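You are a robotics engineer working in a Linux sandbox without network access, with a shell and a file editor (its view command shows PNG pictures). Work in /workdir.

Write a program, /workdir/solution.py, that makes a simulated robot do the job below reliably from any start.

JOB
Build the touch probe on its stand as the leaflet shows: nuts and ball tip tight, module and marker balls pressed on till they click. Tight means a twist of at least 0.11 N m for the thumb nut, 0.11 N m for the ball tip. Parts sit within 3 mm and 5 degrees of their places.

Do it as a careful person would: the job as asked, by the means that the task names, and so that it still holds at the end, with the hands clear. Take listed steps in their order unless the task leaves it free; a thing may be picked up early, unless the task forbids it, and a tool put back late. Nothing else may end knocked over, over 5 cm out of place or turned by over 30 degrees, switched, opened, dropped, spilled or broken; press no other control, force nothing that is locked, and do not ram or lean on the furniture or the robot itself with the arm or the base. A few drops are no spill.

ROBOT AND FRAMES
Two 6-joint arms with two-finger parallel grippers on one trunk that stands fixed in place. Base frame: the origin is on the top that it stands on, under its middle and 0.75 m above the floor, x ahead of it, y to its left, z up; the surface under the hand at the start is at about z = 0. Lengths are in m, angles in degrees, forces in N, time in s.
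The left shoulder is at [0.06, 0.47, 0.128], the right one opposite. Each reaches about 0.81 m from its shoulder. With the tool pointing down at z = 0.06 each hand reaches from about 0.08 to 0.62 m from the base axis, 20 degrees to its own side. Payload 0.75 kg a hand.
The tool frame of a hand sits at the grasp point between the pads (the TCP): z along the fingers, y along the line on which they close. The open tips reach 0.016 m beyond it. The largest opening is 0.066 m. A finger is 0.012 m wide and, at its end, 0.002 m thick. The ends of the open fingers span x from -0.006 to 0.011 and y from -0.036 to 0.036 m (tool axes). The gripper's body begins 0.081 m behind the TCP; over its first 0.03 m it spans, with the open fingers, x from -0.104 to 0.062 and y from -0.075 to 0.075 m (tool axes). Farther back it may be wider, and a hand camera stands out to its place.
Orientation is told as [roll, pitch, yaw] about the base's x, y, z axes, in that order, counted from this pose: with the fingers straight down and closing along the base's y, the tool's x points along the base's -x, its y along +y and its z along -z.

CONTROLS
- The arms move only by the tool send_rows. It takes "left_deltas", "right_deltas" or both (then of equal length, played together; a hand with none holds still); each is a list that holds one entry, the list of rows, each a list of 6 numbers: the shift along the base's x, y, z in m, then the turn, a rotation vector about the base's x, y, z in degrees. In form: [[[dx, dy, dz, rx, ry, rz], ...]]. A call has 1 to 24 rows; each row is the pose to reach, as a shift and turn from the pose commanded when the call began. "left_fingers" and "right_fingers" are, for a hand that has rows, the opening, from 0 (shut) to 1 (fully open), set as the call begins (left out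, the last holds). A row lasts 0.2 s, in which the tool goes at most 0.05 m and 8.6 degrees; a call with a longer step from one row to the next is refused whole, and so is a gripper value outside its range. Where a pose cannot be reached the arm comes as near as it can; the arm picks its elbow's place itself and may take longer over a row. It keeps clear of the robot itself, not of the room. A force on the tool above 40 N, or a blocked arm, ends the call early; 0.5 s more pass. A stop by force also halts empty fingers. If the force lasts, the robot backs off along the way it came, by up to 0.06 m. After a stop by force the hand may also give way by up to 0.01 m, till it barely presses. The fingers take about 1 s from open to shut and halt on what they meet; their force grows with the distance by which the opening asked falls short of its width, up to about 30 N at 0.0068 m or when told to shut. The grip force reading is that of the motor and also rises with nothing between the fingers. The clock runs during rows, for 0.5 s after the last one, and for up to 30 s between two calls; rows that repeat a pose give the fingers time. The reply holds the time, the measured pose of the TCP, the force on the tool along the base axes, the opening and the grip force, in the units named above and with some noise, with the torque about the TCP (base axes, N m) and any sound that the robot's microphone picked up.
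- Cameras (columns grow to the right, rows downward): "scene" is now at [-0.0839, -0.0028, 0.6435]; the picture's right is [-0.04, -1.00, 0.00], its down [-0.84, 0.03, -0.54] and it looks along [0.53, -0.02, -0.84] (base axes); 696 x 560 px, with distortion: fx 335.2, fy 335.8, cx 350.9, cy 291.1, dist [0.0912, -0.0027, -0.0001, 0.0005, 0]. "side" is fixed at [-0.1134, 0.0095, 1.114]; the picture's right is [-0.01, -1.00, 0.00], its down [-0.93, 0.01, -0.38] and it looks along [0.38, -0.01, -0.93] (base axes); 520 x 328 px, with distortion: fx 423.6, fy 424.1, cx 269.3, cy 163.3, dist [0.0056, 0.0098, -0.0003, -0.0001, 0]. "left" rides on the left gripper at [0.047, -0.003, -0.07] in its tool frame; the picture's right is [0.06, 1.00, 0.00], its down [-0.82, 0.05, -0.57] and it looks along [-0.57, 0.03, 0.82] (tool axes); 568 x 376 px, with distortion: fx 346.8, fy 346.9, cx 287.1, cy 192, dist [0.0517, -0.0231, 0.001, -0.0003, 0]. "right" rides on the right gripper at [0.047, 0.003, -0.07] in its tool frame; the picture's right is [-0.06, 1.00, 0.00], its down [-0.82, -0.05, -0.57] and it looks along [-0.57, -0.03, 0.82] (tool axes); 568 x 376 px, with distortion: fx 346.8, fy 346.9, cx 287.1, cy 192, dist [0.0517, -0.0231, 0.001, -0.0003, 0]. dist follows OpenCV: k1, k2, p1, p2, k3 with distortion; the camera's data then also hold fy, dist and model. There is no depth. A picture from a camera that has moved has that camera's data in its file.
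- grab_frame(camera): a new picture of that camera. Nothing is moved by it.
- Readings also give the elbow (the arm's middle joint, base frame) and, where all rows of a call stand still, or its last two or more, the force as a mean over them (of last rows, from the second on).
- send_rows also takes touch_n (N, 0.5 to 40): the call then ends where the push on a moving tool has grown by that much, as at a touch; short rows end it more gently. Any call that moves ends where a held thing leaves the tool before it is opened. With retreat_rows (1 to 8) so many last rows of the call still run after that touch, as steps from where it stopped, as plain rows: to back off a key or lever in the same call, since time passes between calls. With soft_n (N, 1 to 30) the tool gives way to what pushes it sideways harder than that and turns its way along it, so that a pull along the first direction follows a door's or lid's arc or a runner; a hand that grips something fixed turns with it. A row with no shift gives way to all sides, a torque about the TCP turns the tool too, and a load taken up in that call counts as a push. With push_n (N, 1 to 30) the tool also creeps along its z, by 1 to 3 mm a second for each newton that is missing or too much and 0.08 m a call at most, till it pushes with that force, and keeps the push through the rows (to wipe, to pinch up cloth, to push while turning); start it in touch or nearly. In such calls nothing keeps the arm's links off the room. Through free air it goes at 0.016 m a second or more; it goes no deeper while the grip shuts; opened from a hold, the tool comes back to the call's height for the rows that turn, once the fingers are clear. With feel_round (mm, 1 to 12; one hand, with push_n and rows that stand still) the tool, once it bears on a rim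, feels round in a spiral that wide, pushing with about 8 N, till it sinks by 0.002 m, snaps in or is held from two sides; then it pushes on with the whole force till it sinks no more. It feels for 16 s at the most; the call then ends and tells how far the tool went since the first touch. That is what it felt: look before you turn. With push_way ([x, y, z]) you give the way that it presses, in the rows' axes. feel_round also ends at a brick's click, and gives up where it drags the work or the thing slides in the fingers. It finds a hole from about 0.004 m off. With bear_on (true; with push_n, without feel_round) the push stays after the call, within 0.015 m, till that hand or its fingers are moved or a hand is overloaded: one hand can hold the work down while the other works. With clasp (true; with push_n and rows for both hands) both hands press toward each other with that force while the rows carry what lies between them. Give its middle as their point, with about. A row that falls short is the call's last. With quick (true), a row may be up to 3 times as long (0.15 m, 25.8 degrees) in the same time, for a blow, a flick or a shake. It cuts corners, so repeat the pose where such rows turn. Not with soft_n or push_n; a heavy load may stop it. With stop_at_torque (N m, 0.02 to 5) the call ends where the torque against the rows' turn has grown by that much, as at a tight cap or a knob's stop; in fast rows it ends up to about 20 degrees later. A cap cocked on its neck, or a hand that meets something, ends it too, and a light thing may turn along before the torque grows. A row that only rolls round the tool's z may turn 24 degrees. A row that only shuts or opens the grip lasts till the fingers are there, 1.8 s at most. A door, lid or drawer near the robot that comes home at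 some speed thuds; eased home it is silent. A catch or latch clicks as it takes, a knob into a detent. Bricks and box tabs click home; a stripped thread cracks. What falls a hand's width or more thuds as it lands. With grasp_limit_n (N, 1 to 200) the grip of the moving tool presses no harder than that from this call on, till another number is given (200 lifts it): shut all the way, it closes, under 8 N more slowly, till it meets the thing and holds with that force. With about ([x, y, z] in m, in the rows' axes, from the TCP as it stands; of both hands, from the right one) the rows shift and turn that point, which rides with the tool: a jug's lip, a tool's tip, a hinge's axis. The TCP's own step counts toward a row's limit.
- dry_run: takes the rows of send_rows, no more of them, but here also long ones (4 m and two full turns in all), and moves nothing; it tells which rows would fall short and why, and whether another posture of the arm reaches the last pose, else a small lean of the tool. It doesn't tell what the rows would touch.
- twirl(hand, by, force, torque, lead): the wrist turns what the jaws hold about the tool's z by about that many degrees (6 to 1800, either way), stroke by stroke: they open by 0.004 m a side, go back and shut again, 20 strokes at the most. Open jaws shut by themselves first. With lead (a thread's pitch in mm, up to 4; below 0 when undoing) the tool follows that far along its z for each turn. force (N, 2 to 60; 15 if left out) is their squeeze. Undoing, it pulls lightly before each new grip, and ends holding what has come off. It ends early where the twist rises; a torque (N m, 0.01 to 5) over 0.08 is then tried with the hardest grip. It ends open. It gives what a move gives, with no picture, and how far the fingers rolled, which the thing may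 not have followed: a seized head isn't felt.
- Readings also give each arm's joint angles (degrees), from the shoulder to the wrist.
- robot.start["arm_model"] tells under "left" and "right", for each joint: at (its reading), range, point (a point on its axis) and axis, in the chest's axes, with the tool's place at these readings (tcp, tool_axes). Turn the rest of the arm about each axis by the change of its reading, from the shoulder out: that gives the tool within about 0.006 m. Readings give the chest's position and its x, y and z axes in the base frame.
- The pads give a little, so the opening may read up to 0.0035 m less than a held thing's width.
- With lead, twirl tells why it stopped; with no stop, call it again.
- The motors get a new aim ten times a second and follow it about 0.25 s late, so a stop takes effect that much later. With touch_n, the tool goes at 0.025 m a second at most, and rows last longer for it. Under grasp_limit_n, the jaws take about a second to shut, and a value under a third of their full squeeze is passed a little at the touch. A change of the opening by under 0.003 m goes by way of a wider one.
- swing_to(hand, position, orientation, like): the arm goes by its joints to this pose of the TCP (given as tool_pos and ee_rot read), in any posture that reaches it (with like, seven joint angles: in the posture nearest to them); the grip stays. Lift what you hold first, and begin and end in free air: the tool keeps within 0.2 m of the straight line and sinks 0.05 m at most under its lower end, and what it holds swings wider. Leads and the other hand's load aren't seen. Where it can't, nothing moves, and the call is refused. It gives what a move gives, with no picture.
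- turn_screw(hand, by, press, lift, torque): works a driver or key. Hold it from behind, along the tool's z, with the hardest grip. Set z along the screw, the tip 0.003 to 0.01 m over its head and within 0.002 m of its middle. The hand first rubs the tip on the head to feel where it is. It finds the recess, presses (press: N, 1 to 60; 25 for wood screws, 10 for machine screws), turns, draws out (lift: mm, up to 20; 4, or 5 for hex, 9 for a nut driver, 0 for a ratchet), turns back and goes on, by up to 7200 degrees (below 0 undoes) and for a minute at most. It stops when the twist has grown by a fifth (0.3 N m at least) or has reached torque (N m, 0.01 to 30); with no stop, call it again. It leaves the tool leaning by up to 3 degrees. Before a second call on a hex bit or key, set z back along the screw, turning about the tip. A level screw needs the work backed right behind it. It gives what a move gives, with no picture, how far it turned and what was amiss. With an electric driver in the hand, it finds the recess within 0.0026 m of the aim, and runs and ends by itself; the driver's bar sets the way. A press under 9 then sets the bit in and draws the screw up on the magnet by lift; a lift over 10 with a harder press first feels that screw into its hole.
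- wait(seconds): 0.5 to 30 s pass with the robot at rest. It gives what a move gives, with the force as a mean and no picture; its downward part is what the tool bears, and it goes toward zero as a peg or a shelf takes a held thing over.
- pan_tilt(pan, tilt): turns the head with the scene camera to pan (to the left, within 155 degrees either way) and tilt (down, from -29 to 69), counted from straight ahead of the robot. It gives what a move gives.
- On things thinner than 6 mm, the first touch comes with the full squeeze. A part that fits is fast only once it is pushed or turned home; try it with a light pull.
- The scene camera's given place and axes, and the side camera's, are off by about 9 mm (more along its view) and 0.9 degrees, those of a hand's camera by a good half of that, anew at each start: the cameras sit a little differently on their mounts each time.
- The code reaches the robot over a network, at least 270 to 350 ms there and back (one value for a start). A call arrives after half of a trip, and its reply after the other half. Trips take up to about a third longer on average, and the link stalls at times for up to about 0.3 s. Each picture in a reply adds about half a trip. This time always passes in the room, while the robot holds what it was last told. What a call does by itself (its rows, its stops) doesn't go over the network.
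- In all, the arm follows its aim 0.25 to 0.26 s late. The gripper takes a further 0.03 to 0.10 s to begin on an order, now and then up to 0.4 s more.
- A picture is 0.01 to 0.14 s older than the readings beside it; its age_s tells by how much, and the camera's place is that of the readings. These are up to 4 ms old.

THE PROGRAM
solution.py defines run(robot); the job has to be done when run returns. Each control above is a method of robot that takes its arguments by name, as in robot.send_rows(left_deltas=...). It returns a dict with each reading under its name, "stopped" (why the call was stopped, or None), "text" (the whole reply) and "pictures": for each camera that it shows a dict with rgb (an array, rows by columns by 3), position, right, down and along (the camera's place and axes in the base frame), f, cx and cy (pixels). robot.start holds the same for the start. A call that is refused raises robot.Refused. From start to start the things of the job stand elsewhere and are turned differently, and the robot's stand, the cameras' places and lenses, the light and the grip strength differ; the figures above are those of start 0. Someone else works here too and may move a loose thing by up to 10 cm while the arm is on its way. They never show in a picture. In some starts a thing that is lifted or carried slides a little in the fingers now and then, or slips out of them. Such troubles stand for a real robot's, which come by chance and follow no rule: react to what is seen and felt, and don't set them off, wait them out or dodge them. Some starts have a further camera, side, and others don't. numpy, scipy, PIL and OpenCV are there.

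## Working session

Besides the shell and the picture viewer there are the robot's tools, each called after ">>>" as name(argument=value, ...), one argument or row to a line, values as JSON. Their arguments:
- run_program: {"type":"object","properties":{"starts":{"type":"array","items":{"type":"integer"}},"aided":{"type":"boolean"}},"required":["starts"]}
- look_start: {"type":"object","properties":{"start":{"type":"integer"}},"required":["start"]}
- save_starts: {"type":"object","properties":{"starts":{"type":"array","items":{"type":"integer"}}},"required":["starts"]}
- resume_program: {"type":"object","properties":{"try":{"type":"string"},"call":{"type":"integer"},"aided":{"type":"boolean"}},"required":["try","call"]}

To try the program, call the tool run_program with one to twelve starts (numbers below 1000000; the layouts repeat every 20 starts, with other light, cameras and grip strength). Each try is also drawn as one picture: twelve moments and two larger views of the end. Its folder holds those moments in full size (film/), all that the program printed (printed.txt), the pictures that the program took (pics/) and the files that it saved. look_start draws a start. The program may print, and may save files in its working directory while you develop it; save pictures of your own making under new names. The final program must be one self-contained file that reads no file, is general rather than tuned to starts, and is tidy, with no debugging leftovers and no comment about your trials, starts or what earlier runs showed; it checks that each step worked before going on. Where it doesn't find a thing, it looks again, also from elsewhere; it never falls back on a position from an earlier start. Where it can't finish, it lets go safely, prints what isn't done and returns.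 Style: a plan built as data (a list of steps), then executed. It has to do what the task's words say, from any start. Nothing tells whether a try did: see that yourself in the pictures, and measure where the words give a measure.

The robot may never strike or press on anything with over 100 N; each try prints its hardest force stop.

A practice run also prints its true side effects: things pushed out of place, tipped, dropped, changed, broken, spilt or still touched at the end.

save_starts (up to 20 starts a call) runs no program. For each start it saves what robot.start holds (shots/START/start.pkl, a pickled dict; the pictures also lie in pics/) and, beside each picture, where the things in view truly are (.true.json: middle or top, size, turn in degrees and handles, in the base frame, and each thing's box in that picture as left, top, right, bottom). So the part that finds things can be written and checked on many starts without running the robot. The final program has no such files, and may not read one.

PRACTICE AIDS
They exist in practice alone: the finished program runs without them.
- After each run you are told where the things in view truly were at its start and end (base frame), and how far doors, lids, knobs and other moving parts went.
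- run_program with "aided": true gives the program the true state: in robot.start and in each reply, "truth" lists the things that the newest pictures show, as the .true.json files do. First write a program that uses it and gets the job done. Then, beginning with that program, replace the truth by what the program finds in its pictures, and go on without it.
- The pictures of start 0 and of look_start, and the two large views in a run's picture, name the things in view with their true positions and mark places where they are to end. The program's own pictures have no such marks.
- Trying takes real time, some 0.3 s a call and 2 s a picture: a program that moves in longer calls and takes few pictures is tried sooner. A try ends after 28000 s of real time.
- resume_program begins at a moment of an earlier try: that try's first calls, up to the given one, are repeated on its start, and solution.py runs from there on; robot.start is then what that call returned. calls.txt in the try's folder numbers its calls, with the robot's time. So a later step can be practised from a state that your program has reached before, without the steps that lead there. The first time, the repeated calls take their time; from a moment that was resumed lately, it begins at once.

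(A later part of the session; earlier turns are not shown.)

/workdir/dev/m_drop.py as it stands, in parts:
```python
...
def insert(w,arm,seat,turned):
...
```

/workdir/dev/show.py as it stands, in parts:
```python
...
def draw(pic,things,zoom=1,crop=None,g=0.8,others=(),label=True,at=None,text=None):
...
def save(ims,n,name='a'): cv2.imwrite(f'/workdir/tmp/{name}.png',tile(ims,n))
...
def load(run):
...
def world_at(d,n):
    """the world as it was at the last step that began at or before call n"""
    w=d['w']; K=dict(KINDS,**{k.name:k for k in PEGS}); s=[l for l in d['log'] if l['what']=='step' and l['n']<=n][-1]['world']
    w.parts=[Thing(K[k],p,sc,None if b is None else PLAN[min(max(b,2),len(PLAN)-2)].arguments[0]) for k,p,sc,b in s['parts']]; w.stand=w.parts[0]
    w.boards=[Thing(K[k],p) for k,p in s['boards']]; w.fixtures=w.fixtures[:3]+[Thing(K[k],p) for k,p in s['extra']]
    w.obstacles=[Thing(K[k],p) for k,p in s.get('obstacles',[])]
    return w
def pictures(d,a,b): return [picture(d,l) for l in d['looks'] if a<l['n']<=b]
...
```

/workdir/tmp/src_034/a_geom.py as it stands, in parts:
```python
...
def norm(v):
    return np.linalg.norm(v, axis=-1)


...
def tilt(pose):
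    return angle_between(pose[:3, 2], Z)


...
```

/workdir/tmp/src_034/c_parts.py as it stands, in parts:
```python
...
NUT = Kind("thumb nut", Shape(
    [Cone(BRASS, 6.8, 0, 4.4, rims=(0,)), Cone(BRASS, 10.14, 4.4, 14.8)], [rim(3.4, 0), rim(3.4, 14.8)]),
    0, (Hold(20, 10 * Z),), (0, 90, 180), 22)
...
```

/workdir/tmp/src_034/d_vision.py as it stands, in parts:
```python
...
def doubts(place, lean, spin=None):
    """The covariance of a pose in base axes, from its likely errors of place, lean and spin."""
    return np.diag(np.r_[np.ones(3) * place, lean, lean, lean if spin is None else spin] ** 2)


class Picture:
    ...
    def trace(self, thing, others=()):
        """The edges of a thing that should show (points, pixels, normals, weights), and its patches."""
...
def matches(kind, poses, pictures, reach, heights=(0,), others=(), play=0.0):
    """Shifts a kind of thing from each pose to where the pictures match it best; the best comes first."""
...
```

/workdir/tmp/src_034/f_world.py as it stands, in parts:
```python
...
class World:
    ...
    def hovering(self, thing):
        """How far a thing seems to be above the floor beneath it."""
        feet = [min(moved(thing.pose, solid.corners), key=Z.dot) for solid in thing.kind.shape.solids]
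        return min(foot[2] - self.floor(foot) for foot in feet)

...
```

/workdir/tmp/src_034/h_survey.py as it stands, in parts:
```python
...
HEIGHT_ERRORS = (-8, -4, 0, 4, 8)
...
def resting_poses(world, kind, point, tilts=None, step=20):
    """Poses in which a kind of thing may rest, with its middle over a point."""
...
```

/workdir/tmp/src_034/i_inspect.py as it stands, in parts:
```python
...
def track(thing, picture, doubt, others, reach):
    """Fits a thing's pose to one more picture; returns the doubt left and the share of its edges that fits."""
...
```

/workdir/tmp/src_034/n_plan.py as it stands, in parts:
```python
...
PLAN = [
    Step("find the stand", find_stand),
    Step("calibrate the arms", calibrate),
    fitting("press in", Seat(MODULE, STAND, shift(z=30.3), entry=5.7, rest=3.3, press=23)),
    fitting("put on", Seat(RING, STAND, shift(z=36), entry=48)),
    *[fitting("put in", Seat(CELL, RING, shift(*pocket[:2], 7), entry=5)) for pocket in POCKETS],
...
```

```bash
cd /workdir && cat src/i_inspect.py src/j_grasp.py src/l_screw.py src/m_turn.py
```

```text
from h_survey import *

# ---------------------------------------------------------------- looking closely


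def leaning_poses(world, kind, point):
    """Poses in which a kind of thing may lean on a board's edge, with its middle over a point."""
    poses = []
    for board, side in itertools.product(world.boards, (X, Y, -X, -Y)):
        outward = board.pose[:3, :3] @ side
        beyond = (point - board.middle) @ outward - BOARD.shape.corners[:, 0].max()
        if abs(beyond) < kind.shape.radius + 4 and board.distance(point) < kind.shape.radius + 6:
            poses += [about(point + 6 * Z, np.r_[0, 0, 3 - world.floor(point) * 0.7, lean * np.cross(Z, outward)]) @ pose
                      for lean in ((8,) if kind.bulky else (14, 26, 38))
                      for pose in resting_poses(world, kind, point, [0])]
    return poses


def track(thing, picture, doubt, others, reach):
    """Fits a thing's pose to one more picture; returns the doubt left and the share of its edges that fits."""
    others = [other for other in others if other is not thing]
    thing.pose = matches(thing.kind, [thing.pose], [picture], reach, others=others)[0].pose
    doubt = doubt + doubts(1.5, 0.1)
    motion, doubt, share = picture.fit([thing], doubt, others, reach=4 + thing.kind.shape.size / 15)
    thing.pose = motion @ thing.pose
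    thing.score = picture.scores(thing, np.zeros((1, 3)), others)[0]
    return doubt, share


def judge(world, part, pictures, kind):
    """The likeliest pose of a kind of thing in a part's place, from some close pictures."""
    def weigh(poses, lean_doubt, favour):
        for guess in matches(kind, poses, pictures, 9, HEIGHT_ERRORS, others, play=0.6)[:3] if poses else []:
            doubt, marks = doubts(1.5, lean_doubt, 8), []
            for picture in 2 * pictures:
                doubt, share = track(guess, picture, doubt, others, 2.5)
                marks.append((guess.score, share, picture.trace(guess, others).weights.sum()))
            guess.score, share, outline = np.mean(marks[len(pictures):], 0)
            footing = 0.7 if guess.bottom < -6 else np.interp(abs(world.hovering(guess)), (2, 6), (1, 0.92))
            merits[guess] = favour * footing * (guess.score + 2 * share) * outline ** 0.15

    point, merits = part.middle * [1, 1, 0], {}
    others = [other for other in world.parts if other is not part and norm(other.middle - part.middle) < 150]
    leaning, tumbled = leaning_poses(world, kind, point), kind in world.fallen or part.tries > 2
    weigh(resting_poses(world, kind, point, [0], 12), 3 if leaning else 0.4, 1.15)
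    weigh(leaning, 8, 1.05)
    for perch, favour in zip(world.perches(kind, point, 15 + 10 * kind.bulky), (1.25, 1.15)):
        weigh(spins(kind, perch) if favour < 1.2 else [perch], 2, favour)
    for lean in kind.rests[1:]:
        if lean < 180 or tumbled:
            weigh(resting_poses(world, kind, point, [lean], 12), 8, 1)
    if kind is MODULE or part.tries > 1:
        weigh(resting_poses(world, kind, point, [12], 45), 8, 1.05)
    if tumbled:
        weigh(resting_poses(world, kind, point, ASKEW, 30), 10, 1)
        weigh([part.pose], 10, 1)
    if tumbled and kind.bulky:
        best = max(merits, key=merits.get).pose
        for side in [best] if kind is PLATE else [best, best @ kind.flip]:
            weigh([side @ spun(2, spin) for spin in range(0, kind.period, 4)], 3, 1.15 if tilt(side) < 90 else 1.05)
    return max(merits, key=merits.get)


def mistaken(world, part, score, pictures):
    """Whether a part turns out to be one of another kind, which is then noted there."""
    kinds = [kind for kind in LOOK_ALIKES
             if kind is not part.kind and sum(other.kind is kind for other in world.assembly) < KIT[kind]]
    if part.kind in LOOK_ALIKES and kinds and pictures and score < SURE + 0.05:
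        rival = max((judge(world, part, pictures, kind) for kind in kinds), key=SCORE)
        if rival.score > max(score, LIKELY) + 0.08:
            if not world.lacking(rival.kind):
                for doubted in sorted((other for other in world.loose if other.kind is rival.kind), key=SCORE)[:1]:
                    world.parts.remove(doubted)
            world.parts += [rival] * bool(world.lacking(rival.kind))
            return True
    return False


def close_view(world, arm, part, yaw, lean, earlier=()):
    """A pose from which to see a part past its neighbours, and not as in earlier pictures; None if there is none."""
    def suits(eye):
        return (all(angle_between(eye - middle, picture.eye - middle) > 25 for picture in earlier)
                and not any(screen.hides(eye, middle[None], 7) for screen in screens))

    middle = part.middle
    screens = [other for other in world.parts + world.obstacles if 9 < other.distance(middle) < 100]
    return world.viewpoint(arm, middle, 135 + 2 * part.kind.shape.size, yaw + world.whim(10), lean, suits)


def inspect(world, arm, part, yaw):
    """Looks closely at a loose part from two sides and notes its pose; forgets it if it isn't there."""
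    pictures = []
    for turned, lean in ((80, -20), (0, 0)):
        pose = close_view(world, arm, part, yaw + turned, lean, pictures)
        if pose is not None:
            pictures.append(world.look_from(arm, pose))
    verdict = judge(world, part, pictures, part.kind) if pictures else part
    if mistaken(world, part, verdict.score, pictures) or verdict.score < LIKELY + 0.05 or clash(world, verdict) > 0.5:
        world.lose(part)
        world.phantoms.append(part)
        return False
    part.pose, part.score = verdict.pose, verdict.score
    return True


def look_around(world, point):
    """Looks for missing parts round a point, with both hands if it is near the stand."""
    near_stand = norm((point - world.stand.middle)[:2]) < 100
    point, pictures = np.r_[point[:2], 0.3 * max(part.top for part in world.assembly) * near_stand], []
    for arm in sorted(world.arms, key=lambda arm: arm not in world.busy) if near_stand else [world.nearest_arm(point)]:
        for turned in (60, 0, -60) if near_stand else (100, 35, -35, -100):
            yaw = bearing(point - arm.linkage.shoulder) + turned + world.whim(15)
            pictures += world.look_at(arm, point, 320, yaw, 10)
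    if pictures:
        find_parts(world, pictures, overview(pictures))


def search(world, kind):
    """Looks for a missing part where it was last seen, or else all over the table."""
    if world.leads:
        look_around(world, world.leads.pop())
    else:
        survey(world)
        world.leads = [world.stand.middle] * bool(world.lacking(kind))
from i_inspect import *

# ---------------------------------------------------------------- picking up

PAD = np.array([2.5, 0, 12])  # the spot between the fingertips that takes hold
HOVER = 40.0  # how far from a part the hand takes its last look at it
PEEKING = 44  # the opening through which the camera sees a part from there
HOPELESS = 38  # the cost of a grasp that is sure to run into something
Grasp = namedtuple("Grasp", "cost grip width arm opening goal", defaults=[None] * 5)
COST = attrgetter("cost")


def awkwardness(world, arm, pose, opening, part, lift=HOVER):
    """How ill a tool pose suits the arm and the things round it."""
    if pose[2, 2] > -0.5 and pose[2, 3] < 130:
        return np.inf
    q, raised = arm.solve(pose), arm.solve(shift(z=lift) @ pose)
    spare = min(arm.linkage.leeway(q, opening), arm.linkage.leeway(raised, opening))
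    if spare < 0:
        return np.inf
    balls = arm.balls(q, opening)
    if (balls[:, 2] - balls[:, 3]).min() < -2:
        return np.inf
    large = balls[balls[:, 3] > 7]
    approach = [large + np.r_[offset, 0] for offset in (-HOVER * pose[:3, 2], 25 * Z, 55 * Z, 90 * Z)]
    gaps = world.gaps(np.concatenate([balls, *approach]), [part])
    return (3 * np.exp(-spare / 10) + 6 * np.exp(-spare / 1.5)
            + np.sum(4 * np.exp(-gaps.clip(-8) / 1.5) + 0.5 * np.exp(-gaps.clip(0) / 8))
            + world.overreach(balls) / 8 + norm(pose[:3, 3] - arm.linkage.shoulder) / 300 + abs(q[5]) / 400)


def fouling(part, pose, opening):
    """How badly the hand would meet the part itself, other than with the fingertips, on its way to a pose."""
    balls = hand_balls(round(opening))
    balls = balls[balls[:, 2] < -3]
    way = (pose, shift(z=20) @ pose, shift(z=45) @ pose, pose @ shift(z=-HOVER))
    gap = (part.distance(np.array([moved(stop, balls[:, :3]) for stop in way])) - balls[:, 3]).min()
    return 4 * np.exp(-max(gap, -8) / 1.5)


@lru_cache(maxsize=None)
def symmetries(kind):
    """The turns after which a kind of part looks the same."""
    spins = [spun(2, angle) for angle in range(0, 360, kind.period or 15)]
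    return spins + [kind.flip @ spin for spin in spins] * kind.reversible


def grips(kind, leans):
    """Ways to hold a kind of part, with the hand leaning from its axis by each of some angles."""
    def spot(hold, lean):
        return hold.spot if abs(lean) < 90 else np.where(Z, np.minimum(kind.shape.middle, hold.spot), hold.spot)

    return [Grasp(abs(wrap(lean, 180)) / 15 + rank, inv(view_pose(spot(hold, lean), hold.direction + side, lean, PAD)),
                  hold.width)
            for lean in leans for rank, hold in enumerate(kind.holds) for side in (-90, 90)[:1 + (kind.period == 120)]]


def end_grips(kind):
    """Ways to hold a lying part by its two ends."""
    return [Grasp(0, inv(shift(*kind.shape.middle) @ spun(0, 90) @ view_pose((0, 0, 0), 0, lean, PAD)), kind.shape.height)
            for lean in range(0, kind.period or 1, 30)]


def best_put(world, part, grasp, goals, lift):
    """Completes a grasp with the easiest way to put the part at one of the goals."""
    cost, goal = min(((cost + awkwardness(world, grasp.arm, goal @ turned @ inv(grasp.grip), grasp.width + 6, part, lift),
                       goal @ turned) for cost, goal in goals for turned in symmetries(part.kind)),
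                     key=lambda put: put[0])
    return grasp._replace(cost=grasp.cost + cost, goal=goal)


def plan_grasp(world, arms, part, ways, goals, lift):
    """The best way to take a part to one of the goals, each of which comes with a cost."""
    kind, best = part.kind, Grasp(np.inf)
    if not kind.period:
        part.pose = frame(part.pose[:3, 3], part.pose[:3, 2], Z if 3 < tilt(part.pose) < 177 else X)
    resting = shift(z=np.clip(-world.hovering(part), 0, 6)) @ part.pose

    def take(arm, grasp, turned, room):
        grip, opening = grasp.grip @ turned, grasp.width + room
        cost = grasp.cost + (room < 10) * 1.5 + awkwardness(world, arm, resting @ inv(grip), opening, part)
        if cost < HOPELESS:
            pose = part.pose @ inv(grip)
            cost += fouling(part, pose, opening) + 5 * sum(norm(step_between(pose, old)) < 25 for old in world.tried)
            hover, spread = arm.solve(pose @ shift(z=-HOVER)), max(opening, PEEKING)
            cost += HOPELESS * (arm.linkage.leeway(hover, spread) < 0)
            cost += 4 * np.exp(-max(world.gaps(arm.balls(hover, spread), [part]).min(), -8) / 4)
        return Grasp(cost, grip, grasp.width, arm, min(opening, WIDEST))

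    takes = [min((take(arm, grasp, turned, room) for turned in symmetries(kind) for room in (14, 7)), key=COST)
             for arm in arms for grasp in ways]
    for grasp in sorted(takes, key=COST):
        if grasp.cost + 1.5 < best.cost:
            best = min(best, best_put(world, part, grasp, goals, lift), key=COST)
    return best


def load_pose(arm):
    arm.load.pose = arm.pose @ arm.grip
    return arm.load.pose


def height_over(arm, goal):
    return moved(load_pose(arm), arm.load.kind.shape.middle)[2] - moved(goal, arm.load.kind.shape.middle)[2]


def sink(arm, goal, height, stride=15):
    """Lowers the held part till it is at a height over its goal or bears on something; returns its height."""
    for _ in range(16):
        above = height_over(arm, goal)
        if above < height or arm.push > TOUCH or arm.clicked:
            break
        arm.lower(np.clip(0.8 * (above - height) - 4, 2.2, stride))
    return height_over(arm, goal)


def pick_up(world, part, grasp):
    """Takes a part and lifts it clear; tells whether the hand has it."""
    arm = grasp.arm
    hover = part.pose @ inv(grasp.grip) @ shift(z=-HOVER)
    world.tried.append(part.pose @ inv(grasp.grip))
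    world.travel(arm, shift(z=15) @ hover, max(grasp.opening, PEEKING))
    arm.land(hover)
    seen = Thing(part.kind, part.pose)
    _, share = track(seen, arm.look(), doubts(1, 0.5, 1), [other for other in world.parts if other is not part], 5)
    if share < max(0.5 - 0.05 * part.tries, 0.3) or seen.score < LIKELY - 0.1:
        return False
    part.pose = seen.pose
    pose = part.pose @ inv(grasp.grip)
    arm.land(shift(z=15) @ pose, grasp.opening)
    if any(norm(arm.land(pose) * [1, 1, 0.7]) < allowed for allowed in (1.1, 1.4, 2, 3)):
        arm.set_fingers(0)
        width = arm.opening
        if -5 < width - grasp.width < 3.5:
            arm.load, arm.grip, arm.clicked = part, inv(arm.pose) @ part.pose, False
            arm.grip[1, 3] = grasp.grip[1, 3]
            tops = [other.top for other in world.assembly if norm((other.middle - part.middle)[:2]) < 45]
            arm.back_off((35 + max([part.bottom] + tops) - part.bottom) * Z)
            if arm.opening > min(width, grasp.width) - 3:
                return True
            sink(arm, part.pose, 0, stride=5)
    let_go(arm, grasp.opening)
    return False


def let_go(arm, opening, distance=HOVER):
    """Opens the hand and draws it back."""
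    arm.load = None
    arm.set_fingers(opening)
    arm.back_off(-distance * unit(arm.pose[:3, 2] * [1, 1, 2.5]))
from k_place import *

# ---------------------------------------------------------------- screwing

PITCH = 1.0
TIGHT = 0.11  # newton metres
SNUG = 0.15  # the height over its seat down to which a part is run before any is tightened


def screwing_pose(part, yaw):
    return view_pose(moved(part.pose, part.kind.holds[0].spot), yaw, 0, PAD * Z)


def screwing_stance(world, part, stroke):
    """The arm and the yaw in the middle of a stroke that keep the hand clearest of the rest."""
    def cost(stance):
        arm, yaw = stance
        roll = abs(arm.solve(screwing_pose(part, yaw))[5]) + stroke / 2
        return max(roll + 10 - JOINT_HIGH[5], 0) + sum(
            awkwardness(world, arm, screwing_pose(part, yaw + end), part.kind.holds[0].width + 8, part, 25)
            for end in (-stroke / 2, stroke / 2))

    inward = (world.stand.middle - part.middle)[:2]
    return min(itertools.product(world.arms, [bearing(inward)] if norm(inward) > 10 else range(0, 360, 10)), key=cost)


def screw(world, part, seat, height, lowest):
    """Turns a part from one height down to a lower one, stroke by stroke.

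    Tells whether it is then seen to have come down, and whether the twist has ended two strokes running.
    """
    def start():
        part.pose = world.place(seat, max(height, 0))
        return screwing_pose(part, yaw + seat.stroke / 2)

    width, lead, stops = part.kind.holds[0].width, PITCH * seat.stroke / 360, 0
    arm, yaw = screwing_stance(world, part, seat.stroke)
    world.travel(arm, shift(z=35) @ start(), width + 9)
    arm.land(shift(z=20) @ start())
    sight_assembly(world, arm.look(), seat, [part])
    arm.land(shift(z=12) @ start())
    arm.land(start())
    arm.relax()
    for count in range(1, 1 + round((height - lowest) / lead)):
        firm, twist = height < SNUG + 0.4, TIGHT + np.interp(height, (-1.5, -0.7), (0.005, 0.03))
        rows = np.linspace(arm.aim, arm.aim + seat.stroke * ROLL, 1 + round(seat.stroke / (5 if firm else 20)))
        arm.send([arm.aim, *rows], width - (9 if firm else 4), stop_at_torque=twist)
        stops = stops + 1 if firm and "torque" in str(arm.reply["stopped"]) else 0
        if stops == 2 or arm.opening < width - 4.5:
            break
        height -= lead
        aim = arm.nearest(start()) + arm.sag
        arm.send([np.where(ROLL, arm.aim, aim)] * 2 + [aim], width + 9)
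        arm.sag = arm.sag + 0.25 * (arm.nearest(start()) - arm.q)
        if count % 10 == 0:
            sight_assembly(world, arm.look(), seat, [part])
    let_go(arm, width + 9)
    return sight_seated(world, arm, part, seat) and part.pose[2, 3] < world.place(seat, 2.2)[2, 3], stops == 2
from l_screw import *

# ---------------------------------------------------------------- making a part easy to take

MEETINGS = [shift(230, y, z) @ spun(0, lean) @ spun(2, spin)
            for y in (-80, 0, 80) for z in (200, 250) for lean in (-90, 90) for spin in range(0, 360, 20)]


def handy_grasp(world, part):
    """The best way to set a part down upright or, failing that, on its side; None if there is no way."""
    kind = part.kind
    ways = [(grips(kind, range(-130, 131, 10) if kind.bulky else range(-60, 61, 10)), steady_tilts(kind))]
    if tilt(part.pose) > 125:
        ways.append((grips(kind, (-140, -130, 130, 140)), [90]))
    elif tilt(part.pose) > 60:
        sideways = grips(kind, [side * lean for side in (-1, 1) for lean in (70, 90, 110)]) + end_grips(kind)
        ways.append((ways[0][0] if kind.bulky else sideways, kind.rests[1:2]))
    grasps = [plan_grasp(world, [arm], part, held, free_places(world, arm, part, tilts), HOVER)
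              for arm in world.arms for held, tilts in ways]
    return min((grasp for grasp in grasps if grasp.cost < HOPELESS), default=None,
               key=lambda grasp: grasp.cost + 15 * (60 < tilt(grasp.goal) < 125))


def taking_over(world, giver):
    """The best way for the other hand to take a held part from its upper side, and where the hands meet for that."""
    def cost(arm, grip, goal):
        return sum(awkwardness(world, arm, goal @ inv(grip) @ shift(z=-back), WIDEST, part, 0) for back in (0, 120))

    part, taker = giver.load, next(arm for arm in world.arms if arm is not giver)
    width, taken = part.kind.holds[0].width, moved(inv(giver.grip), PAD)
    ways = [way.grip @ turned for way in grips(part.kind, [0]) for turned in symmetries(part.kind)]
    return min((Grasp(cost(giver, giver.grip, goal) + cost(taker, grip, goal), grip, width, taker, width + 16, goal)
                for grip in ways if norm(moved(inv(grip), PAD) - taken) > 25 for goal in MEETINGS), key=COST)


def hand_over(world, giver, grasp):
    """Passes the held part to the other hand."""
    part, taker = giver.load, grasp.arm
    world.busy.add(taker)
    world.fly(taker, grasp.goal @ inv(grasp.grip) @ shift(z=-120), grasp.opening)
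    world.fly(giver, carrying(giver, grasp.goal, 0) @ shift(z=-120))
    giver.advance(carrying(giver, grasp.goal, 0))
    try:
        taker.advance(load_pose(giver) @ inv(grasp.grip))
        taker.set_fingers(0)
        if -5 < taker.opening - grasp.width < 3.5:
            taker.load, taker.grip = part, grasp.grip
    finally:
        free = giver if taker.load else taker
        let_go(free, grasp.opening, 120)


def make_handy(world, part):
    """Sets a part down where and how it is easier to take."""
    if part.kind.bulky and tilt(part.pose) > 150:
        grasp = plan_grasp(world, world.arms, part, grips(part.kind, (170, 180, 190)), [(0, part.pose)], HOVER)
        if grasp.cost < HOPELESS and pick_up(world, part, grasp):
            passing = taking_over(world, grasp.arm)
            if passing.cost < HOPELESS:
                hand_over(world, grasp.arm, passing)
            put_aside(world, next(arm for arm in world.arms if arm.load))
    else:
        grasp = handy_grasp(world, part)
        if grasp and pick_up(world, part, grasp):
            set_down(world, grasp.arm, grasp.goal)
```

```bash
cd /workdir && cat dev/show.py dev/m_none.py | head -190; cat tmp/t124.py; cat tmp/t123.py; cat tmp/t100.py
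```

```text
import sys,pickle,json,time,glob,os; sys.path.insert(0,os.environ.get('SRC','/workdir/src')); sys.path.insert(0,'/workdir/dev')
os.environ['OMP_NUM_THREADS']=os.environ['OPENBLAS_NUM_THREADS']='1'
exec("from "+sorted(glob.glob("/workdir/src/*.py"))[-1].split("/")[-1][:-3]+" import *")
from util import gam,tile
np.set_printoptions(precision=2,suppress=True,linewidth=220)
def draw(pic,things,zoom=1,crop=None,g=0.8,others=(),label=True,at=None,text=None):
    im=cv2.resize(gam(pic.rgb[:,:,::-1],g),None,fx=zoom,fy=zoom,interpolation=cv2.INTER_CUBIC)
    for t in things:
        tr=pic.trace(t,others)
        for u,w in zip(tr.pixels,tr.weights): cv2.circle(im,tuple(int(v) for v in np.round(((u+0.5)*zoom-0.5)*16)),9 if zoom>1 else 2,(255,0,255) if w>.45 else (255,255,0),-1,cv2.LINE_AA,4)
        if label and not crop and len(tr.pixels): cv2.putText(im,f'{t.kind.name.split()[-1]} {t.score:.2f}',tuple(int(v) for v in tr.pixels.max(0)*zoom),0,0.38,(0,0,255),1,cv2.LINE_AA)
    if crop:
        c=pic.pixels(things[0].middle if at is None else at)*zoom
        im=cv2.getRectSubPix(im,(crop,crop),(float(np.clip(round(c[0]),0,im.shape[1]-1))+.5,float(np.clip(round(c[1]),0,im.shape[0]-1))+.5))
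    if text: cv2.putText(im,text,(3,12),0,0.42,(0,255,255),1,cv2.LINE_AA)
    return im
def save(ims,n,name='a'): cv2.imwrite(f'/workdir/tmp/{name}.png',tile(ims,n))
KINDS={k.name:k for k in list(globals().values()) if isinstance(k,Kind)}
class FakeRobot: pass
def load(run):
    d=pickle.load(open(glob.glob(f'/workdir/runs/{run}')[-1]+'/data.pkl','rb'))
    r=FakeRobot(); r.start=dict(d['start']); r.start['pictures']=pickle.load(open('/workdir/shots/0/start.pkl','rb'))['pictures']
    w=World(r)
    for a,s in zip(w.arms,d['world']['arms']):
        for k in ('offsets','mount','given_mount','footing'): setattr(a,k,s[k])
    w.parts=[Thing(KINDS[n],p,s,b) for n,p,s,b in d['world']['parts']]; w.stand=(w.parts+[None])[0]
    d['w']=w; d['looks']=[l for l in d['log'] if l['what']=='look']
    return d
def picture(d,l,recal=True):
    a=[a for a in d['w'].arms if a.side==l['side']][0]
    p=Picture(dict(rgb=cv2.imdecode(l['png'],1),f=l['focal'][0],fy=l['focal'][1],cx=l['centre'][0],cy=l['centre'][1],dist=l['lens']),a.tool(l['q'])@a.mount if recal else l['pose'])
    p.tool=a.tool(l['q']) if recal else l['tool']
    p.cover_fingers(p.tool,l['opening']); p.arm=a; p.q=l['q']; p.n=l['n']; p.opening=l['opening']
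    if not a.casts:
        a.casts=[None]; a.casts=[picture(d,m).cast for m in d['looks'] if m['side']==l['side'] and m['n']<140][:15]
    if a.casts and a.casts[0] is not None: p.cast=np.median(a.casts,0)
    return p
def survey_pictures(d):
    n={l['n'] for l in d['log'] if l['what']=='call' and 'survey' in l['by']}
    return [picture(d,l) for l in d['looks'] if l['n'] in n or l['by']=='main'][:34]
def world_at(d,n):
    """the world as it was at the last step that began at or before call n"""
    w=d['w']; K=dict(KINDS,**{k.name:k for k in PEGS}); s=[l for l in d['log'] if l['what']=='step' and l['n']<=n][-1]['world']
    w.parts=[Thing(K[k],p,sc,None if b is None else PLAN[min(max(b,2),len(PLAN)-2)].arguments[0]) for k,p,sc,b in s['parts']]; w.stand=w.parts[0]
    w.boards=[Thing(K[k],p) for k,p in s['boards']]; w.fixtures=w.fixtures[:3]+[Thing(K[k],p) for k,p in s['extra']]
    w.obstacles=[Thing(K[k],p) for k,p in s.get('obstacles',[])]
    return w
def pictures(d,a,b): return [picture(d,l) for l in d['looks'] if a<l['n']<=b]
def head_picture(run):
    f=sorted(glob.glob(f'/workdir/runs/{run}/pics/*scene.png'))[1]
    return Picture(dict(json.load(open(f[:-3]+'json')),rgb=cv2.imread(f)[:,:,::-1]))

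import sys; sys.path.insert(0,'/workdir/dev')
from show import *
d=load('034_start198'); ims=[]
for a,b in ((404,411),(438,445)):
  for p in pictures(d,a,b)[:3]:
    w=world_at(d,404); seat=PLAN[7].arguments[0]; stand=w.stand; pivot=w.place(seat,27)[:3,3]
    turns = [stand.pose @ spun(2, yaw) for yaw in range(-30, 31, 4)]
    g=matches(STAND, turns, [p], 0.35 * norm(p.eye - pivot))[:4]; print(p.n,[(x.pose[:2,3].round(),round(float(x.score),2)) for x in g],0.35 * norm(p.eye - pivot))
    ims.append(draw(p,[stand,g[0]]))
save(ims,3)
import cv2,glob,numpy as np
ims=[]
for r in ('033_start175','034_start194','034_start186'):
    f=sorted(glob.glob(f'/workdir/runs/{r}/pics/*scene.png'),key=lambda s:int(s.split('/')[-1].split('_')[0]))
    a,b=[cv2.imread(x).astype(np.float32) for x in (f[2],f[-1])]
    g=np.median(b/(a+1),(0,1)); print(g)
    d=np.abs(cv2.GaussianBlur(b-a*g,(0,0),1.5)).max(2); print(np.percentile(d,[50,90,97]))
    ims.append(np.vstack([b[60:480],np.repeat((d*10).clip(0,255)[60:480,:,None],3,2)]))
cv2.imwrite('/workdir/tmp/a.png',np.hstack(ims).astype(np.uint8))
import sys; sys.path.insert(0,'dev')
from show import *
import re
for spec in sys.argv[1:]:
    run,a,b=spec.split(':'); d=load(run); done=set()
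    for l in d['log']:
        if l['what']=='step': n0=l['n']; i=l['i']
        if l['what']=='note' and l['text'].startswith('judge') and int(a)<=l['n']<=int(b) and l['n'] not in done:
            done.add(l['n']); w=world_at(d,n0); kind=[k for k in KIT if k.name.split()[-1]==l['text'].split()[1]][0]; w.seat=PLAN[i].arguments[0]; w.fallen={kind}
            at=np.array([float(x) for x in re.findall(r'-?\d+\.?\d*',l['text'])[:3]]); P=pictures(d,n0,l['n'])[-2:]
            part=min([o for o in w.loose if o.kind is kind],key=lambda o:norm(o.middle-at)); part.tries=2; t=time.time()
            r=judge(w,part,P,kind); print(l['n'],r.middle,round(tilt(r.pose)),round(r.score,2),in_place(w,r,w.seat),f'{time.time()-t:.0f}s |',l['text'][l['text'].index('tilt'):])
```

```bash
cd /workdir && ls dev; cat dev/m_drop.py; cat dev/hooks.py 2>/dev/null | head -150; sed -n '/^ *3[6-9][0-9] \|^ *4[0-2][0-9] /p' runs/034_start198/notes.txt | cut -c1-220 | head -40
```

```text
calib.py
calls.py
check.py
ed.py
explore2.py
explore_lib.py
found.py
fric.py
gap.py
hooks.py
joints.py
kin.py
lag.py
lands.py
m_drop.py
m_flip.py
m_ident.py
m_none.py
m_survey.py
m_top.py
m_x.py
n.sh
obst.sh
resume.py
show.py
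slips.py
sounds.py
sum.py
t_chain.py
t_detect.py
t_obst.py
t_plan.py
t_search.py
tight.py
twist.py
util.py
v_at.py
v_load.py
v_miss.py
v_zoom.py
# every part is let fall once on its way; no screwing
for s_ in NUTS+[BALL_TIP]: s_.pose=shift(z=s_.rest)@s_.pose; s_.entry-=s_.rest; s_.rest=s_.stroke=0
RNG=np.random.default_rng(int(time.time()*1000)%2**31); DROPPED=set()
def fall(arm,how):
    note('!','FALL',how,load_pose(arm)[:3,3].round(0)); arm.set_fingers(arm.opening+5); arm.set_fingers(0)
_ins=insert
def insert(w,arm,seat,turned):
    if seat not in DROPPED and seat is not SEATS[4]:
        DROPPED.add(seat); u=RNG.uniform()
        if u<0.15: fall(arm,'lift')
        elif u<0.7:
            w.clear_hands(arm)
            def move(way,opening=None,pace=45.):
                del arm.move; rows=arm.paced([arm.aim]+[q+arm.sag for q in way],pace); arm.send(rows[:max(2,int(len(rows)*RNG.uniform(.25,.85)))]); fall(arm,'way')
            arm.move=move
        else:
            w.travel(arm,carrying(arm,w.place(seat)@turned,seat.entry+CLEARANCE+12)); fall(arm,'over')
    return _ins(w,arm,seat,turned)
BUDGET.update(total=1400,step=240)
def main(robot):
    w=World(robot)
    for i in [0,1,2,3,4,5,6,7,8,9,11,12,17,18,19,21,22]:
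        try: ok=execute(w,PLAN[i])
        except SystemError: ok=False
        if not ok:
            print('FAILED',i,PLAN[i].task,STATE['n'])
            if i in (0,1,3,7,17,18) or STATE['n']>BUDGET['total']: break
            w.leads=[]


# ---- development hooks
import pickle,time,traceback,sys
np.set_printoptions(precision=2,suppress=True,linewidth=200)
LOG=[]; STATE={}
def note(*a):
    LOG.append(dict(what='note',n=STATE.get('n'),text=' '.join(str(x) for x in a)))
def brief(p): return np.r_[p[:3,3],tilt(p),bearing(p[:3,0])].round(1)
def snap(w): return dict(parts=[(t.kind.name,t.pose.copy(),t.score,SEATS.index(t.seat) if t.seat else None) for t in w.parts],boards=[(t.kind.name,t.pose.copy()) for t in w.boards],obstacles=[(t.kind.name,t.pose.copy()) for t in w.obstacles],extra=[(t.kind.name,t.pose.copy()) for t in w.fixtures[3:]],
    arms=[dict(offsets=a.offsets,mount=a.mount,given_mount=a.given_mount,footing=a.footing,aim=a.aim,sag=a.sag,q=a.q,opening=a.opening,casts=a.casts,linkage=dict(a.linkage.__dict__)) for a in w.arms],busy=[a.side for a in w.busy],loads=[(w.parts.index(a.load),a.grip) if a.load in w.parts else None for a in w.arms])
class Spy:
    def __init__(s,robot): s.robot=robot; s.start=robot.start; s.Refused=robot.Refused; STATE['n']=0
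    def __getattr__(s,name):
        def call(**k):
            t=time.time(); r=getattr(s.robot,name)(**k); STATE['n']+=1
            if r.get('truth'): STATE['truth']=r['truth']
            LOG.append(dict(what='call',n=STATE['n'],name=name,k=k,dt=time.time()-t,at=time.time(),r={a:b for a,b in r.items() if a!='pictures'},by=[f.name for f in traceback.extract_stack()[-8:-1]]))
            return r
        return call
_look=Arm.look
def look(s):
    p=_look(s); p.n=STATE['n']
    LOG.append(dict(what='look',n=p.n,side=s.side,png=cv2.imencode('.png',p.rgb)[1],pose=p.pose.copy(),q=p.q,opening=s.opening,tool=s.pose,focal=p.focal,centre=p.centre,lens=p.lens,by=traceback.extract_stack()[-2].name))
    return p
Arm.look=look
def spy_on(name,show):
    f=globals()[name]
    def g(*a,**k):
        r=f(*a,**k); note(name,show(r,*a,**k)); return r
    globals()[name]=g
spy_on('sight_stand',lambda r,p,s,sl:(brief(r[0]),round(r[1],2)))
spy_on('adjust',lambda r,w,s,m:(brief(w.stand.pose),r[:-36].reshape(-1,6).std(0),np.abs(r[-36:]).max().round(1)))
spy_on('sight_fingers',lambda r,a,p:None if r is None else step_between(a.mount,r))
def run(robot):
    t0=time.time(); spy=Spy(robot)
    try: main(spy)
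    except SystemError: print('halt')
    except Exception as e: note('tb',traceback.format_exc(limit=-4)); print('CRASH',repr(e)[:100])
    finally:
        start={k:v for k,v in STATE.get('start',robot.start).items() if k!='pictures'}
        pickle.dump(dict(log=LOG,start=start,world=snap(STATE['world']) if 'world' in STATE else None),open('data.pkl','wb'))
        open('notes.txt','w').write(''.join(f"{l['n']} {l['text']}\n" for l in LOG if l['what']=='note'))
        print('real',round(time.time()-t0),'calls',round(sum(l['dt'] for l in LOG if l['what']=='call')))
_init=World.__init__
def init(s,robot): _init(s,robot); STATE['world']=s
World.__init__=init
def short(k): return k.name.split()[-1]
def true_of(part):
    c=[t for t in STATE.get('truth') or [] if t['name']==part.kind.name]
    if not c: return None
    t=min(c,key=lambda t:norm(1000*np.array(t['centre'])-part.middle)); return (1000*np.array(t['centre'])).round(1),t.get('tilt'),t.get('yaw')
def force(a): return np.array(a.reply[a.side+'_ft_force'])
spy_on('judge',lambda r,w,p,P,k:f"{short(r.kind)} {r.middle} tilt {tilt(r.pose):.0f} score {r.score:.2f} views {len(P)} true {true_of(r)}")
spy_on('plan_grasp',lambda r,w,arms,p,*a:f"{short(p.kind)} cost {r.cost:.1f}"+(f" {r.arm.side} open {r.opening} lean {180-tilt(r.grip):.0f}" if r.arm else ''))
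spy_on('pick_up',lambda r,w,p,g:f"{r} opening {g.arm.opening:.1f} "+(f"grip-plan {step_between(g.grip,g.arm.grip)}" if r else ''))
_sl=sight_load
def sight_load(a,p):
    g=a.grip.copy(); r=_sl(a,p); note('sight_load',round(a.load.score,2),step_between(g,a.grip))
    LOG.append(dict(what='load',n=p.n,kind=a.load.kind.name,before=g,after=a.grip.copy())); return r
_sa=sight_assembly
def sight_assembly(w,p,*x):
    g=w.stand.pose; h=inv(g)@w.host(x[0]).pose; r=_sa(w,p,*x); h2=inv(w.stand.pose)@w.host(x[0]).pose; note('sight_assembly',round(w.stand.score,2),step_between(g,w.stand.pose)[[0,1,2,5]],'stand',brief(w.stand.pose),'host',step_between(h,h2),'now',np.r_[h2[:2,3],rotvec(h2)])
    LOG.append(dict(what='assembly',n=p.n,motion=np.eye(4),things=[(t.kind.name,t.pose.copy()) for t in w.assembly])); return r
spy_on('sink',lambda r,a,g,h,**k:f"to {h:.1f} at {r:.1f} miss {(g[:3,3]-a.load.pose[:3,3])[:2]} askew {rotvec(g@inv(a.load.pose)).round(1)} F {force(a)}")
spy_on('insert',lambda r,*a:r)
spy_on('click_home',lambda r,*a:r)
spy_on('set_down',lambda r,w,a,g:brief(g))
spy_on('look_around',lambda r,w,p:(p,len(w.parts)))
spy_on('find_obstacles',lambda r,w,P:[(short(t.kind),round(float(t.score),2),brief(inv(shift(*w.stand.pose[:3,3]))@t.pose)[[0,1,4]]) for t in w.obstacles])
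spy_on('survey',lambda r,w:len(w.parts))
_land=Arm.land
def land(s,*a,**k):
    r=_land(s,*a,**k); LOG.append(dict(what='land',n=STATE['n'],miss=r,k=s.landings,free=k.get('free',True),by=traceback.extract_stack()[-2].name)); return r
Arm.land=land
SEATS=[(list(s.arguments)+[None])[0] for s in PLAN]
BUDGET=dict(total=1700,step=330)
def stepper(i,f):
    def g(w,*seat):
        if STATE.get('step')!=i: STATE['step'],STATE['since']=i,STATE['n']
        if STATE['n']-STATE.get('n0',0)>BUDGET['total'] or STATE['n']-STATE['since']>BUDGET['step']: print('BUDGET at',PLAN[i].task if len(PLAN)>i else i); raise SystemError
        if seat: LOG.append(dict(what='step',n=STATE['n'],i=i,world=snap(w))); note('==== step',i,f.__name__,seat[0].kind.name)
        return guarded(f,w,*seat)
    return g
def guarded(f,w,*a):
    try: return f(w,*a)
    except (Mishap,w.robot.Refused) as e:
        note('!','!'+type(e).__name__,str(e)[:150],[str(a.reply['stopped'] or ('short' if a.astray else 'lost')).split('): ')[-1][:30] for a in w.busy]); raise
    except SystemError: raise
    except Exception as e:
        STATE['crashes']=STATE.get('crashes',0)+1; note('!','!CRASH',repr(e)[:100],traceback.extract_tb(e.__traceback__)[-1].name); print('CRASH',repr(e)[:60])
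        if STATE['crashes']>2: raise
        note('tb',traceback.format_exc(limit=-3))
PLAN=[s._replace(action=stepper(i,s.action)) for i,s in enumerate(PLAN[:-1])]+PLAN[-1:]
_fh=free_hands
def free_hands(w): guarded(_fh,w)
_ss=sight_seated
def sight_seated(w,a,part,seat):
    r=_ss(w,a,part,seat); s=step_between(w.place(seat),part.pose).round(1); note('seated',f"{s[2]}{'' if r else '!NO'}",round(part.score,2),s,'true',true_of(part))
    LOG.append(dict(what='thing',n=STATE['n'],kind=part.kind.name,pose=part.pose.copy())); return r
spy_on('screw',lambda r,*a:r)
def restore(robot,s,start):
    r=type('R',(),{})(); r.start=start; w=World(r); w.robot=robot
    kinds={k.name:k for k in list(globals().values())+list(PEGS) if isinstance(k,Kind)}
    for a,x in zip(w.arms,s['arms']):
        a.robot=robot
        for k in ('offsets','mount','given_mount','footing','aim','sag','q','opening','casts'): setattr(a,k,x.get(k,a.sag))
    w.parts=[Thing(kinds[n],p,sc,None if b is None else SEATS[b]) for n,p,sc,b in s['parts']]; w.stand=w.parts[0]
    w.boards=[Thing(kinds[n],p) for n,p in s['boards']]; w.fixtures+=[Thing(kinds[n],p) for n,p in s['extra']]
    w.obstacles=[Thing(kinds[n],p) for n,p in s.get('obstacles',[])]
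    w.busy={a for a in w.arms if a.side in s['busy']}
    for a,x in zip(w.arms,s['loads']):
        if x: a.load,a.grip=w.parts[x[0]],x[1]
    return w
366 pick_up True opening 18.4 grip-plan [-1.28  0.   -2.57  0.22 -0.08 -0.  ]
369 sight_load 0.75 [ 0.25 -0.1  -0.54  1.   -0.12 -0.  ]
369 sight_assembly 0.65 [ 0.07 -0.45  0.38 -0.21] stand [335.5 -49.3   0.7   0.    0.1] host [ 0.2  -0.17  0.    0.   -0.    0.07] now [-0.33 -0.65  0.01 -0.    0.41]
372 sink to 1.5 at 1.5 miss [0.41 0.13] askew [-0.3  0.2 -0. ] F [-1.  -0.6  8.8]
372 sink to -3.0 at 1.5 miss [0.41 0.13] askew [-0.3  0.2 -0. ] F [-1.  -0.6  8.8]
372 insert True
376 sight_assembly 0.77 [-0.13  0.23 -0.48  0.3 ] stand [335.3 -49.1   0.2   0.    0.4] host [-0.11 -0.27  0.    0.   -0.    0.12] now [-0.44 -0.93  0.01 -0.01  0.53]
376 seated 0.2 0.76 [ 0.1 -0.1  0.2  0.1 -0.3 -0. ] true (array([346., -81.,  50.]), 0, -2.0)
376 ==== step 7 build_in tool plate
376 plan_grasp plate cost 5.9 left open 24 lean 20
381 judge plate [449.8 205.2  55. ] tilt 0 score 0.64 views 2 true (array([446., 203.,  54.]), 0, -81.0)
381 plan_grasp plate cost 5.9 left open 24 lean 20
389 pick_up True opening 9.5 grip-plan [-0.34  0.   -1.26  0.06 -0.11  0.09]
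390 ! FALL over [333. -46. 110.]
397 sight_assembly 0.0 [0. 0. 0. 0.] stand [335.3 -49.1   0.2   0.    0.4] host [0. 0. 0. 0. 0. 0.] now [0. 0. 0. 0. 0.]
398 insert False
402 sight_load 0.19 [0. 0. 0. 0. 0. 0.]
402 sink to -4.0 at 43.8 miss [4.44 2.06] askew [1.3 0.2 0.4] F [-1.2  1.6  6.2]
404 set_down [160.    4.6   0.    0.  -26.3]
404 ==== step 7 build_in tool plate
407 sight_assembly 0.16 [0. 0. 0. 0.] stand [335.3 -49.1   0.2   0.    0.4] host [0. 0. 0. 0. 0. 0.] now [0. 0. 0. 0. 0.]
409 sight_assembly 0.15 [0. 0. 0. 0.] stand [335.3 -49.1   0.2   0.    0.4] host [0. 0. 0. 0. 0. 0.] now [0. 0. 0. 0. 0.]
412 sight_assembly 0.24 [0. 0. 0. 0.] stand [335.3 -49.1   0.2   0.    0.4] host [0. 0. 0. 0. 0. 0.] now [0. 0. 0. 0. 0.]
412 plan_grasp plate cost 4.5 right open 24 lean 0
417 judge plate [152.25   1.89  52.93] tilt 11 score 0.54 views 2 true (array([146.,   0.,  54.]), 10, -118.0)
417 plan_grasp plate cost 5.0 right open 24 lean 0
425 pick_up True opening 9.7 grip-plan [ 0.14  0.   -0.03 -0.17  0.05 -0.01]
```

```bash
cd /workdir && pkill -f t_chain; cat tmp/chain.txt | cut -c1-150; awk '$1>=600 && $1<=700' runs/034_start186/notes.txt | cut -c1-200 | grep -v "sight_assembly\|plan_grasp" | head -40
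```

```text
3 sensor ring at [388. -13.  20.] rel [53. 35.] t0 | direct 14 0s
4 marker ball at [ 374. -146.    8.] rel [ 40. -98.] t83 | 8/l40/w16/t0 direct 4 3s
5 ball tip at [ 554. -477.   24.] rel [ 219. -430.] t0 | direct 7 0s
6 thumb nut at [352. -92.   7.] rel [  67. -141.] t180 | 18/l140/w20/t90 8/l40/w20/t0 direct 4 5s
7 thumb nut at [279. -82.  24.] rel [-53. -27.] t90 | 20/l110/w20/t90 9/l40/w20/t0 direct 4 6s
8 tool plate at [372. -50.  89.] rel [37. -3.] t117 | 11/l60/w10/t0 direct 4 7s
9 marker ball at [301.   9.  72.] rel [ 17. -39.] t83 | 24/l110/w16/t83 14/l40/w16/t0 direct 5 8s
10 marker ball at [351. -62.  72.] rel [ 16. -15.] t83 | NONE inf 2s
11 load cell at [294. -68.  55.] rel [-31. -18.] t180 | 14/l140/w20/t90 9/l40/w20/t0 direct 8 5s
12 load cell at [334. 128.  10.] rel [56. 82.] t90 | 11/l90/w14/t90 13/l50/w20/t0 direct 8 7s
13 marker ball at [337.  25.   8.] rel [ 4. 79.] t83 | 27/l110/w16/t83 15/l60/w16/t12 direct 6 5s
14 ball tip at [150. -71.  24.] rel [-175.  -21.] t0 | direct 5 1s
15 probe stem at [ 340. -229.   28.] rel [   7. -175.] t0 | direct 4 1s
16 thumb nut at [506. 206.  10.] rel [228. 159.] t90 | NONE inf 1s
17 marker ball at [ 273. -431.   16.] rel [ -62. -384.] t83 | 14/l60/w16/t12 direct 5 2s
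18 spring bush at [310. -40.  72.] rel [-22.  14.] t90 | 16/l30/w16/t0 direct 6 13s
19 spring bush at [246.  59.  72.] rel [-33.  12.] t90 | 11/l30/w16/t0 direct 5 12s
20 tool plate at [389. -58.  38.] rel [56. -3.] t117 | NONE inf 1s
21 ball tip at [427. -50.  24.] rel [101.  -3.] t0 | direct 7 1s
22 spring bush at [ 492. -220.    5.] rel [ 157. -173.] t0 | direct 6 1s
23 probe stem at [ 240. -353.   36.] rel [ -85. -303.] t0 | direct 4 1s
24 tool plate at [344. 132.  25.] rel [59. 83.] t117 | 20/l100/w10/t50 direct 3 2s
25 load cell at [197. -92.  10.] rel [ -82. -139.] t90 | 15/l50/w20/t0 direct 8 8s
26 spring bush at [ 415. -260.   16.] rel [  83. -206.] t90 | 11/l40/w16/t0 direct 5 7s
27 probe stem at [183. -93.  10.] rel [-142.  -43.] t90 | 9/l120/w21/t180 direct 4 6s
28 marker ball at [247.  64.  72.] rel [-31.  17.] t83 | 14/l90/w23/t83 12/l60/w16/t12 direct 4 4s
29 amplifier module at [277. 177.  18.] rel [-56. 232.] t90 | 20/l60/w26/t12 direct 6 0s
30 load cell at [ 569. -355.    7.] rel [ 244. -305.] t0 | direct 9 1s
31 marker ball at [220.  93.  25.] rel [-58.  46.] t0 | direct 6 1s
32 load cell at [449. -72.  10.] rel [116. -17.] t90 | 8/l90/w14/t90 9/l40/w20/t0 direct 8 6s
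33 spring bush at [ 335. -149.    8.] rel [  3. -94.] t90 | 12/l130/w16/t168 direct 5 6s
34 amplifier module at [355.   2.  25.] rel [30. 52.] t0 | direct 6 0s
601 look_around (array([360.05, -48.26, 125.06]), 19)
601 ==== step 11 build_in thumb nut
608 judge nut [352.55 -13.99  69.36] tilt 0 score 0.33 views 2 true (array([355., -13.,  72.]), 180, -110.0)
608 ==== step 11 build_in thumb nut
623 look_around (array([350.36, -12.99,  71.9 ]), 19)
623 ==== step 11 build_in thumb nut
629 judge nut [350.47 -11.99  68.92] tilt 0 score 0.67 views 2 true (array([355., -13.,  72.]), 180, -110.0)
639 pick_up True opening 18.5 grip-plan [-0.25  0.    0.36 -0.31 -0.15 -0.15]
643 sight_load 0.63 [-0.61  0.18  2.95 -0.01 -0.15  0.  ]
645 sink to 0.8 at -1.8 miss [2.19 0.14] askew [-0.4 -0.3  0.2] F [-2.4  4.8  1.4]
647 sink to -3.0 at -4.1 miss [1.64 1.07] askew [-0.2 -0.2  0.2] F [ 1.8 -2.1  2.4]
647 insert True
651 seated 0.7!NO 0.37 [ 0.  -0.   0.7 -0.   0.  -0. ] true (array([366., -50.,  82.]), 180, -10.0)
651 ==== step 11 build_in thumb nut
658 judge nut [361.47 -49.12  78.49] tilt 1 score 0.72 views 2 true (array([366., -50.,  82.]), 180, -10.0)
658 ==== step 12 build_in thumb nut
662 judge nut [ 391.48 -501.96   15.91] tilt 1 score 0.76 views 2 true (array([ 394., -503.,   16.]), 0, 77.0)
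669 pick_up True opening 18.5 grip-plan [-0.35  0.   -1.49 -0.16  0.02  0.05]
670 ! FALL way [ 442. -363.  218.]
672 ! !Mishap  ['lost']
674 ==== step 12 build_in thumb nut
684 look_around (array([ 442.8 , -363.53,  226.38]), 19)
684 ==== step 12 build_in thumb nut
690 judge nut [ 441.84 -362.32   16.22] tilt 0 score 0.80 views 2 true (array([ 445., -363.,   16.]), 0, 166.0)
697 pick_up True opening 18.5 grip-plan [-0.31  0.    0.26 -0.06 -0.11  0.06]
700 sight_load 0.77 [-0.38  0.05  0.35  0.05 -0.05 -0.  ]
```

```bash
cd /workdir && cat > tmp/t125.py <<'EOF'
import sys; sys.path.insert(0,'dev')
from show import *
import re,i_inspect
# compare upright and flipped nut on the same wide body
ims=[]
for spec in sys.argv[1:]:
    run,a,b=spec.split(':'); d=load(run); done=set()
    for l in d['log']:
        if l['what']=='step': n0=l['n']; i=l['i']
        if l['what']=='note' and l['text'].startswith('judge nut') and int(a)<=l['n']<=int(b) and l['n'] not in done:
            done.add(l['n']); w=world_at(d,n0); kind=NUT; w.seat=PLAN[i].arguments[0]; w.fallen={kind}
            at=np.array([float(x) for x in re.findall(r'-?\d+\.?\d*',l['text'])[:3]]); P=pictures(d,n0,l['n'])[-2:]
            tl=float(re.findall(r'tilt (\d+)',l['text'])[0])
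            if 15<tl<165: continue
            part=min([o for o in w.loose if o.kind is kind],key=lambda o:norm(o.middle-at)); others=[o for o in w.parts if o is not part and norm(o.middle-at)<150]
            out=[]
            for lean in (0,180):
                best=None
                for guess in matches(kind,resting_poses(w,kind,at*[1,1,0],[lean],12),P,9,HEIGHT_ERRORS,others,play=0.6)[:3]:
                    doubt,marks=doubts(1.5,0.4 if lean==0 else 8,8),[]
                    for p in 2*P:
                        doubt,share=track(guess,p,doubt,others,2.5); marks.append((guess.score,share,p.trace(guess,others).weights.sum()))
                    s,sh,o=np.mean(marks[len(P):],0); best=(s,sh,o,(s+2*sh)*o**.15,w.hovering(guess),tilt(guess.pose))
                out.append(np.array(best))
                if len(ims)<24: ims+=[draw(p,[guess],3,220,others=others) for p in P]
            print(run,l['n'],out[0],out[1],round(out[1][3]/out[0][3],2),l['text'][l['text'].index('true'):][-16:])
save(ims,4)
EOF
python tmp/t125.py 034_start186:620:700
```

```text
034_start186 629 [  0.67   0.76 103.06   4.4   -2.98   0.17] [  0.72   0.75 134.41   4.63   0.91 176.81] 1.05 ]), 180, -110.0)
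034_start186 658 [  0.72   0.65 105.76   4.06   5.84   0.18] [  0.72   0.77 129.13   4.69  10.8  176.82] 1.16 .]), 180, -10.0)
034_start186 662 [  0.76   0.83 109.85   4.89   0.44   0.26] [  0.51   0.59 134.02   3.51   5.02 179.94] 0.72  16.]), 0, 77.0)
034_start186 690 [  0.8    0.83 108.91   4.96   0.8    0.31] [  0.54   0.56 134.19   3.46   5.07 178.26] 0.7 16.]), 0, 166.0)
```

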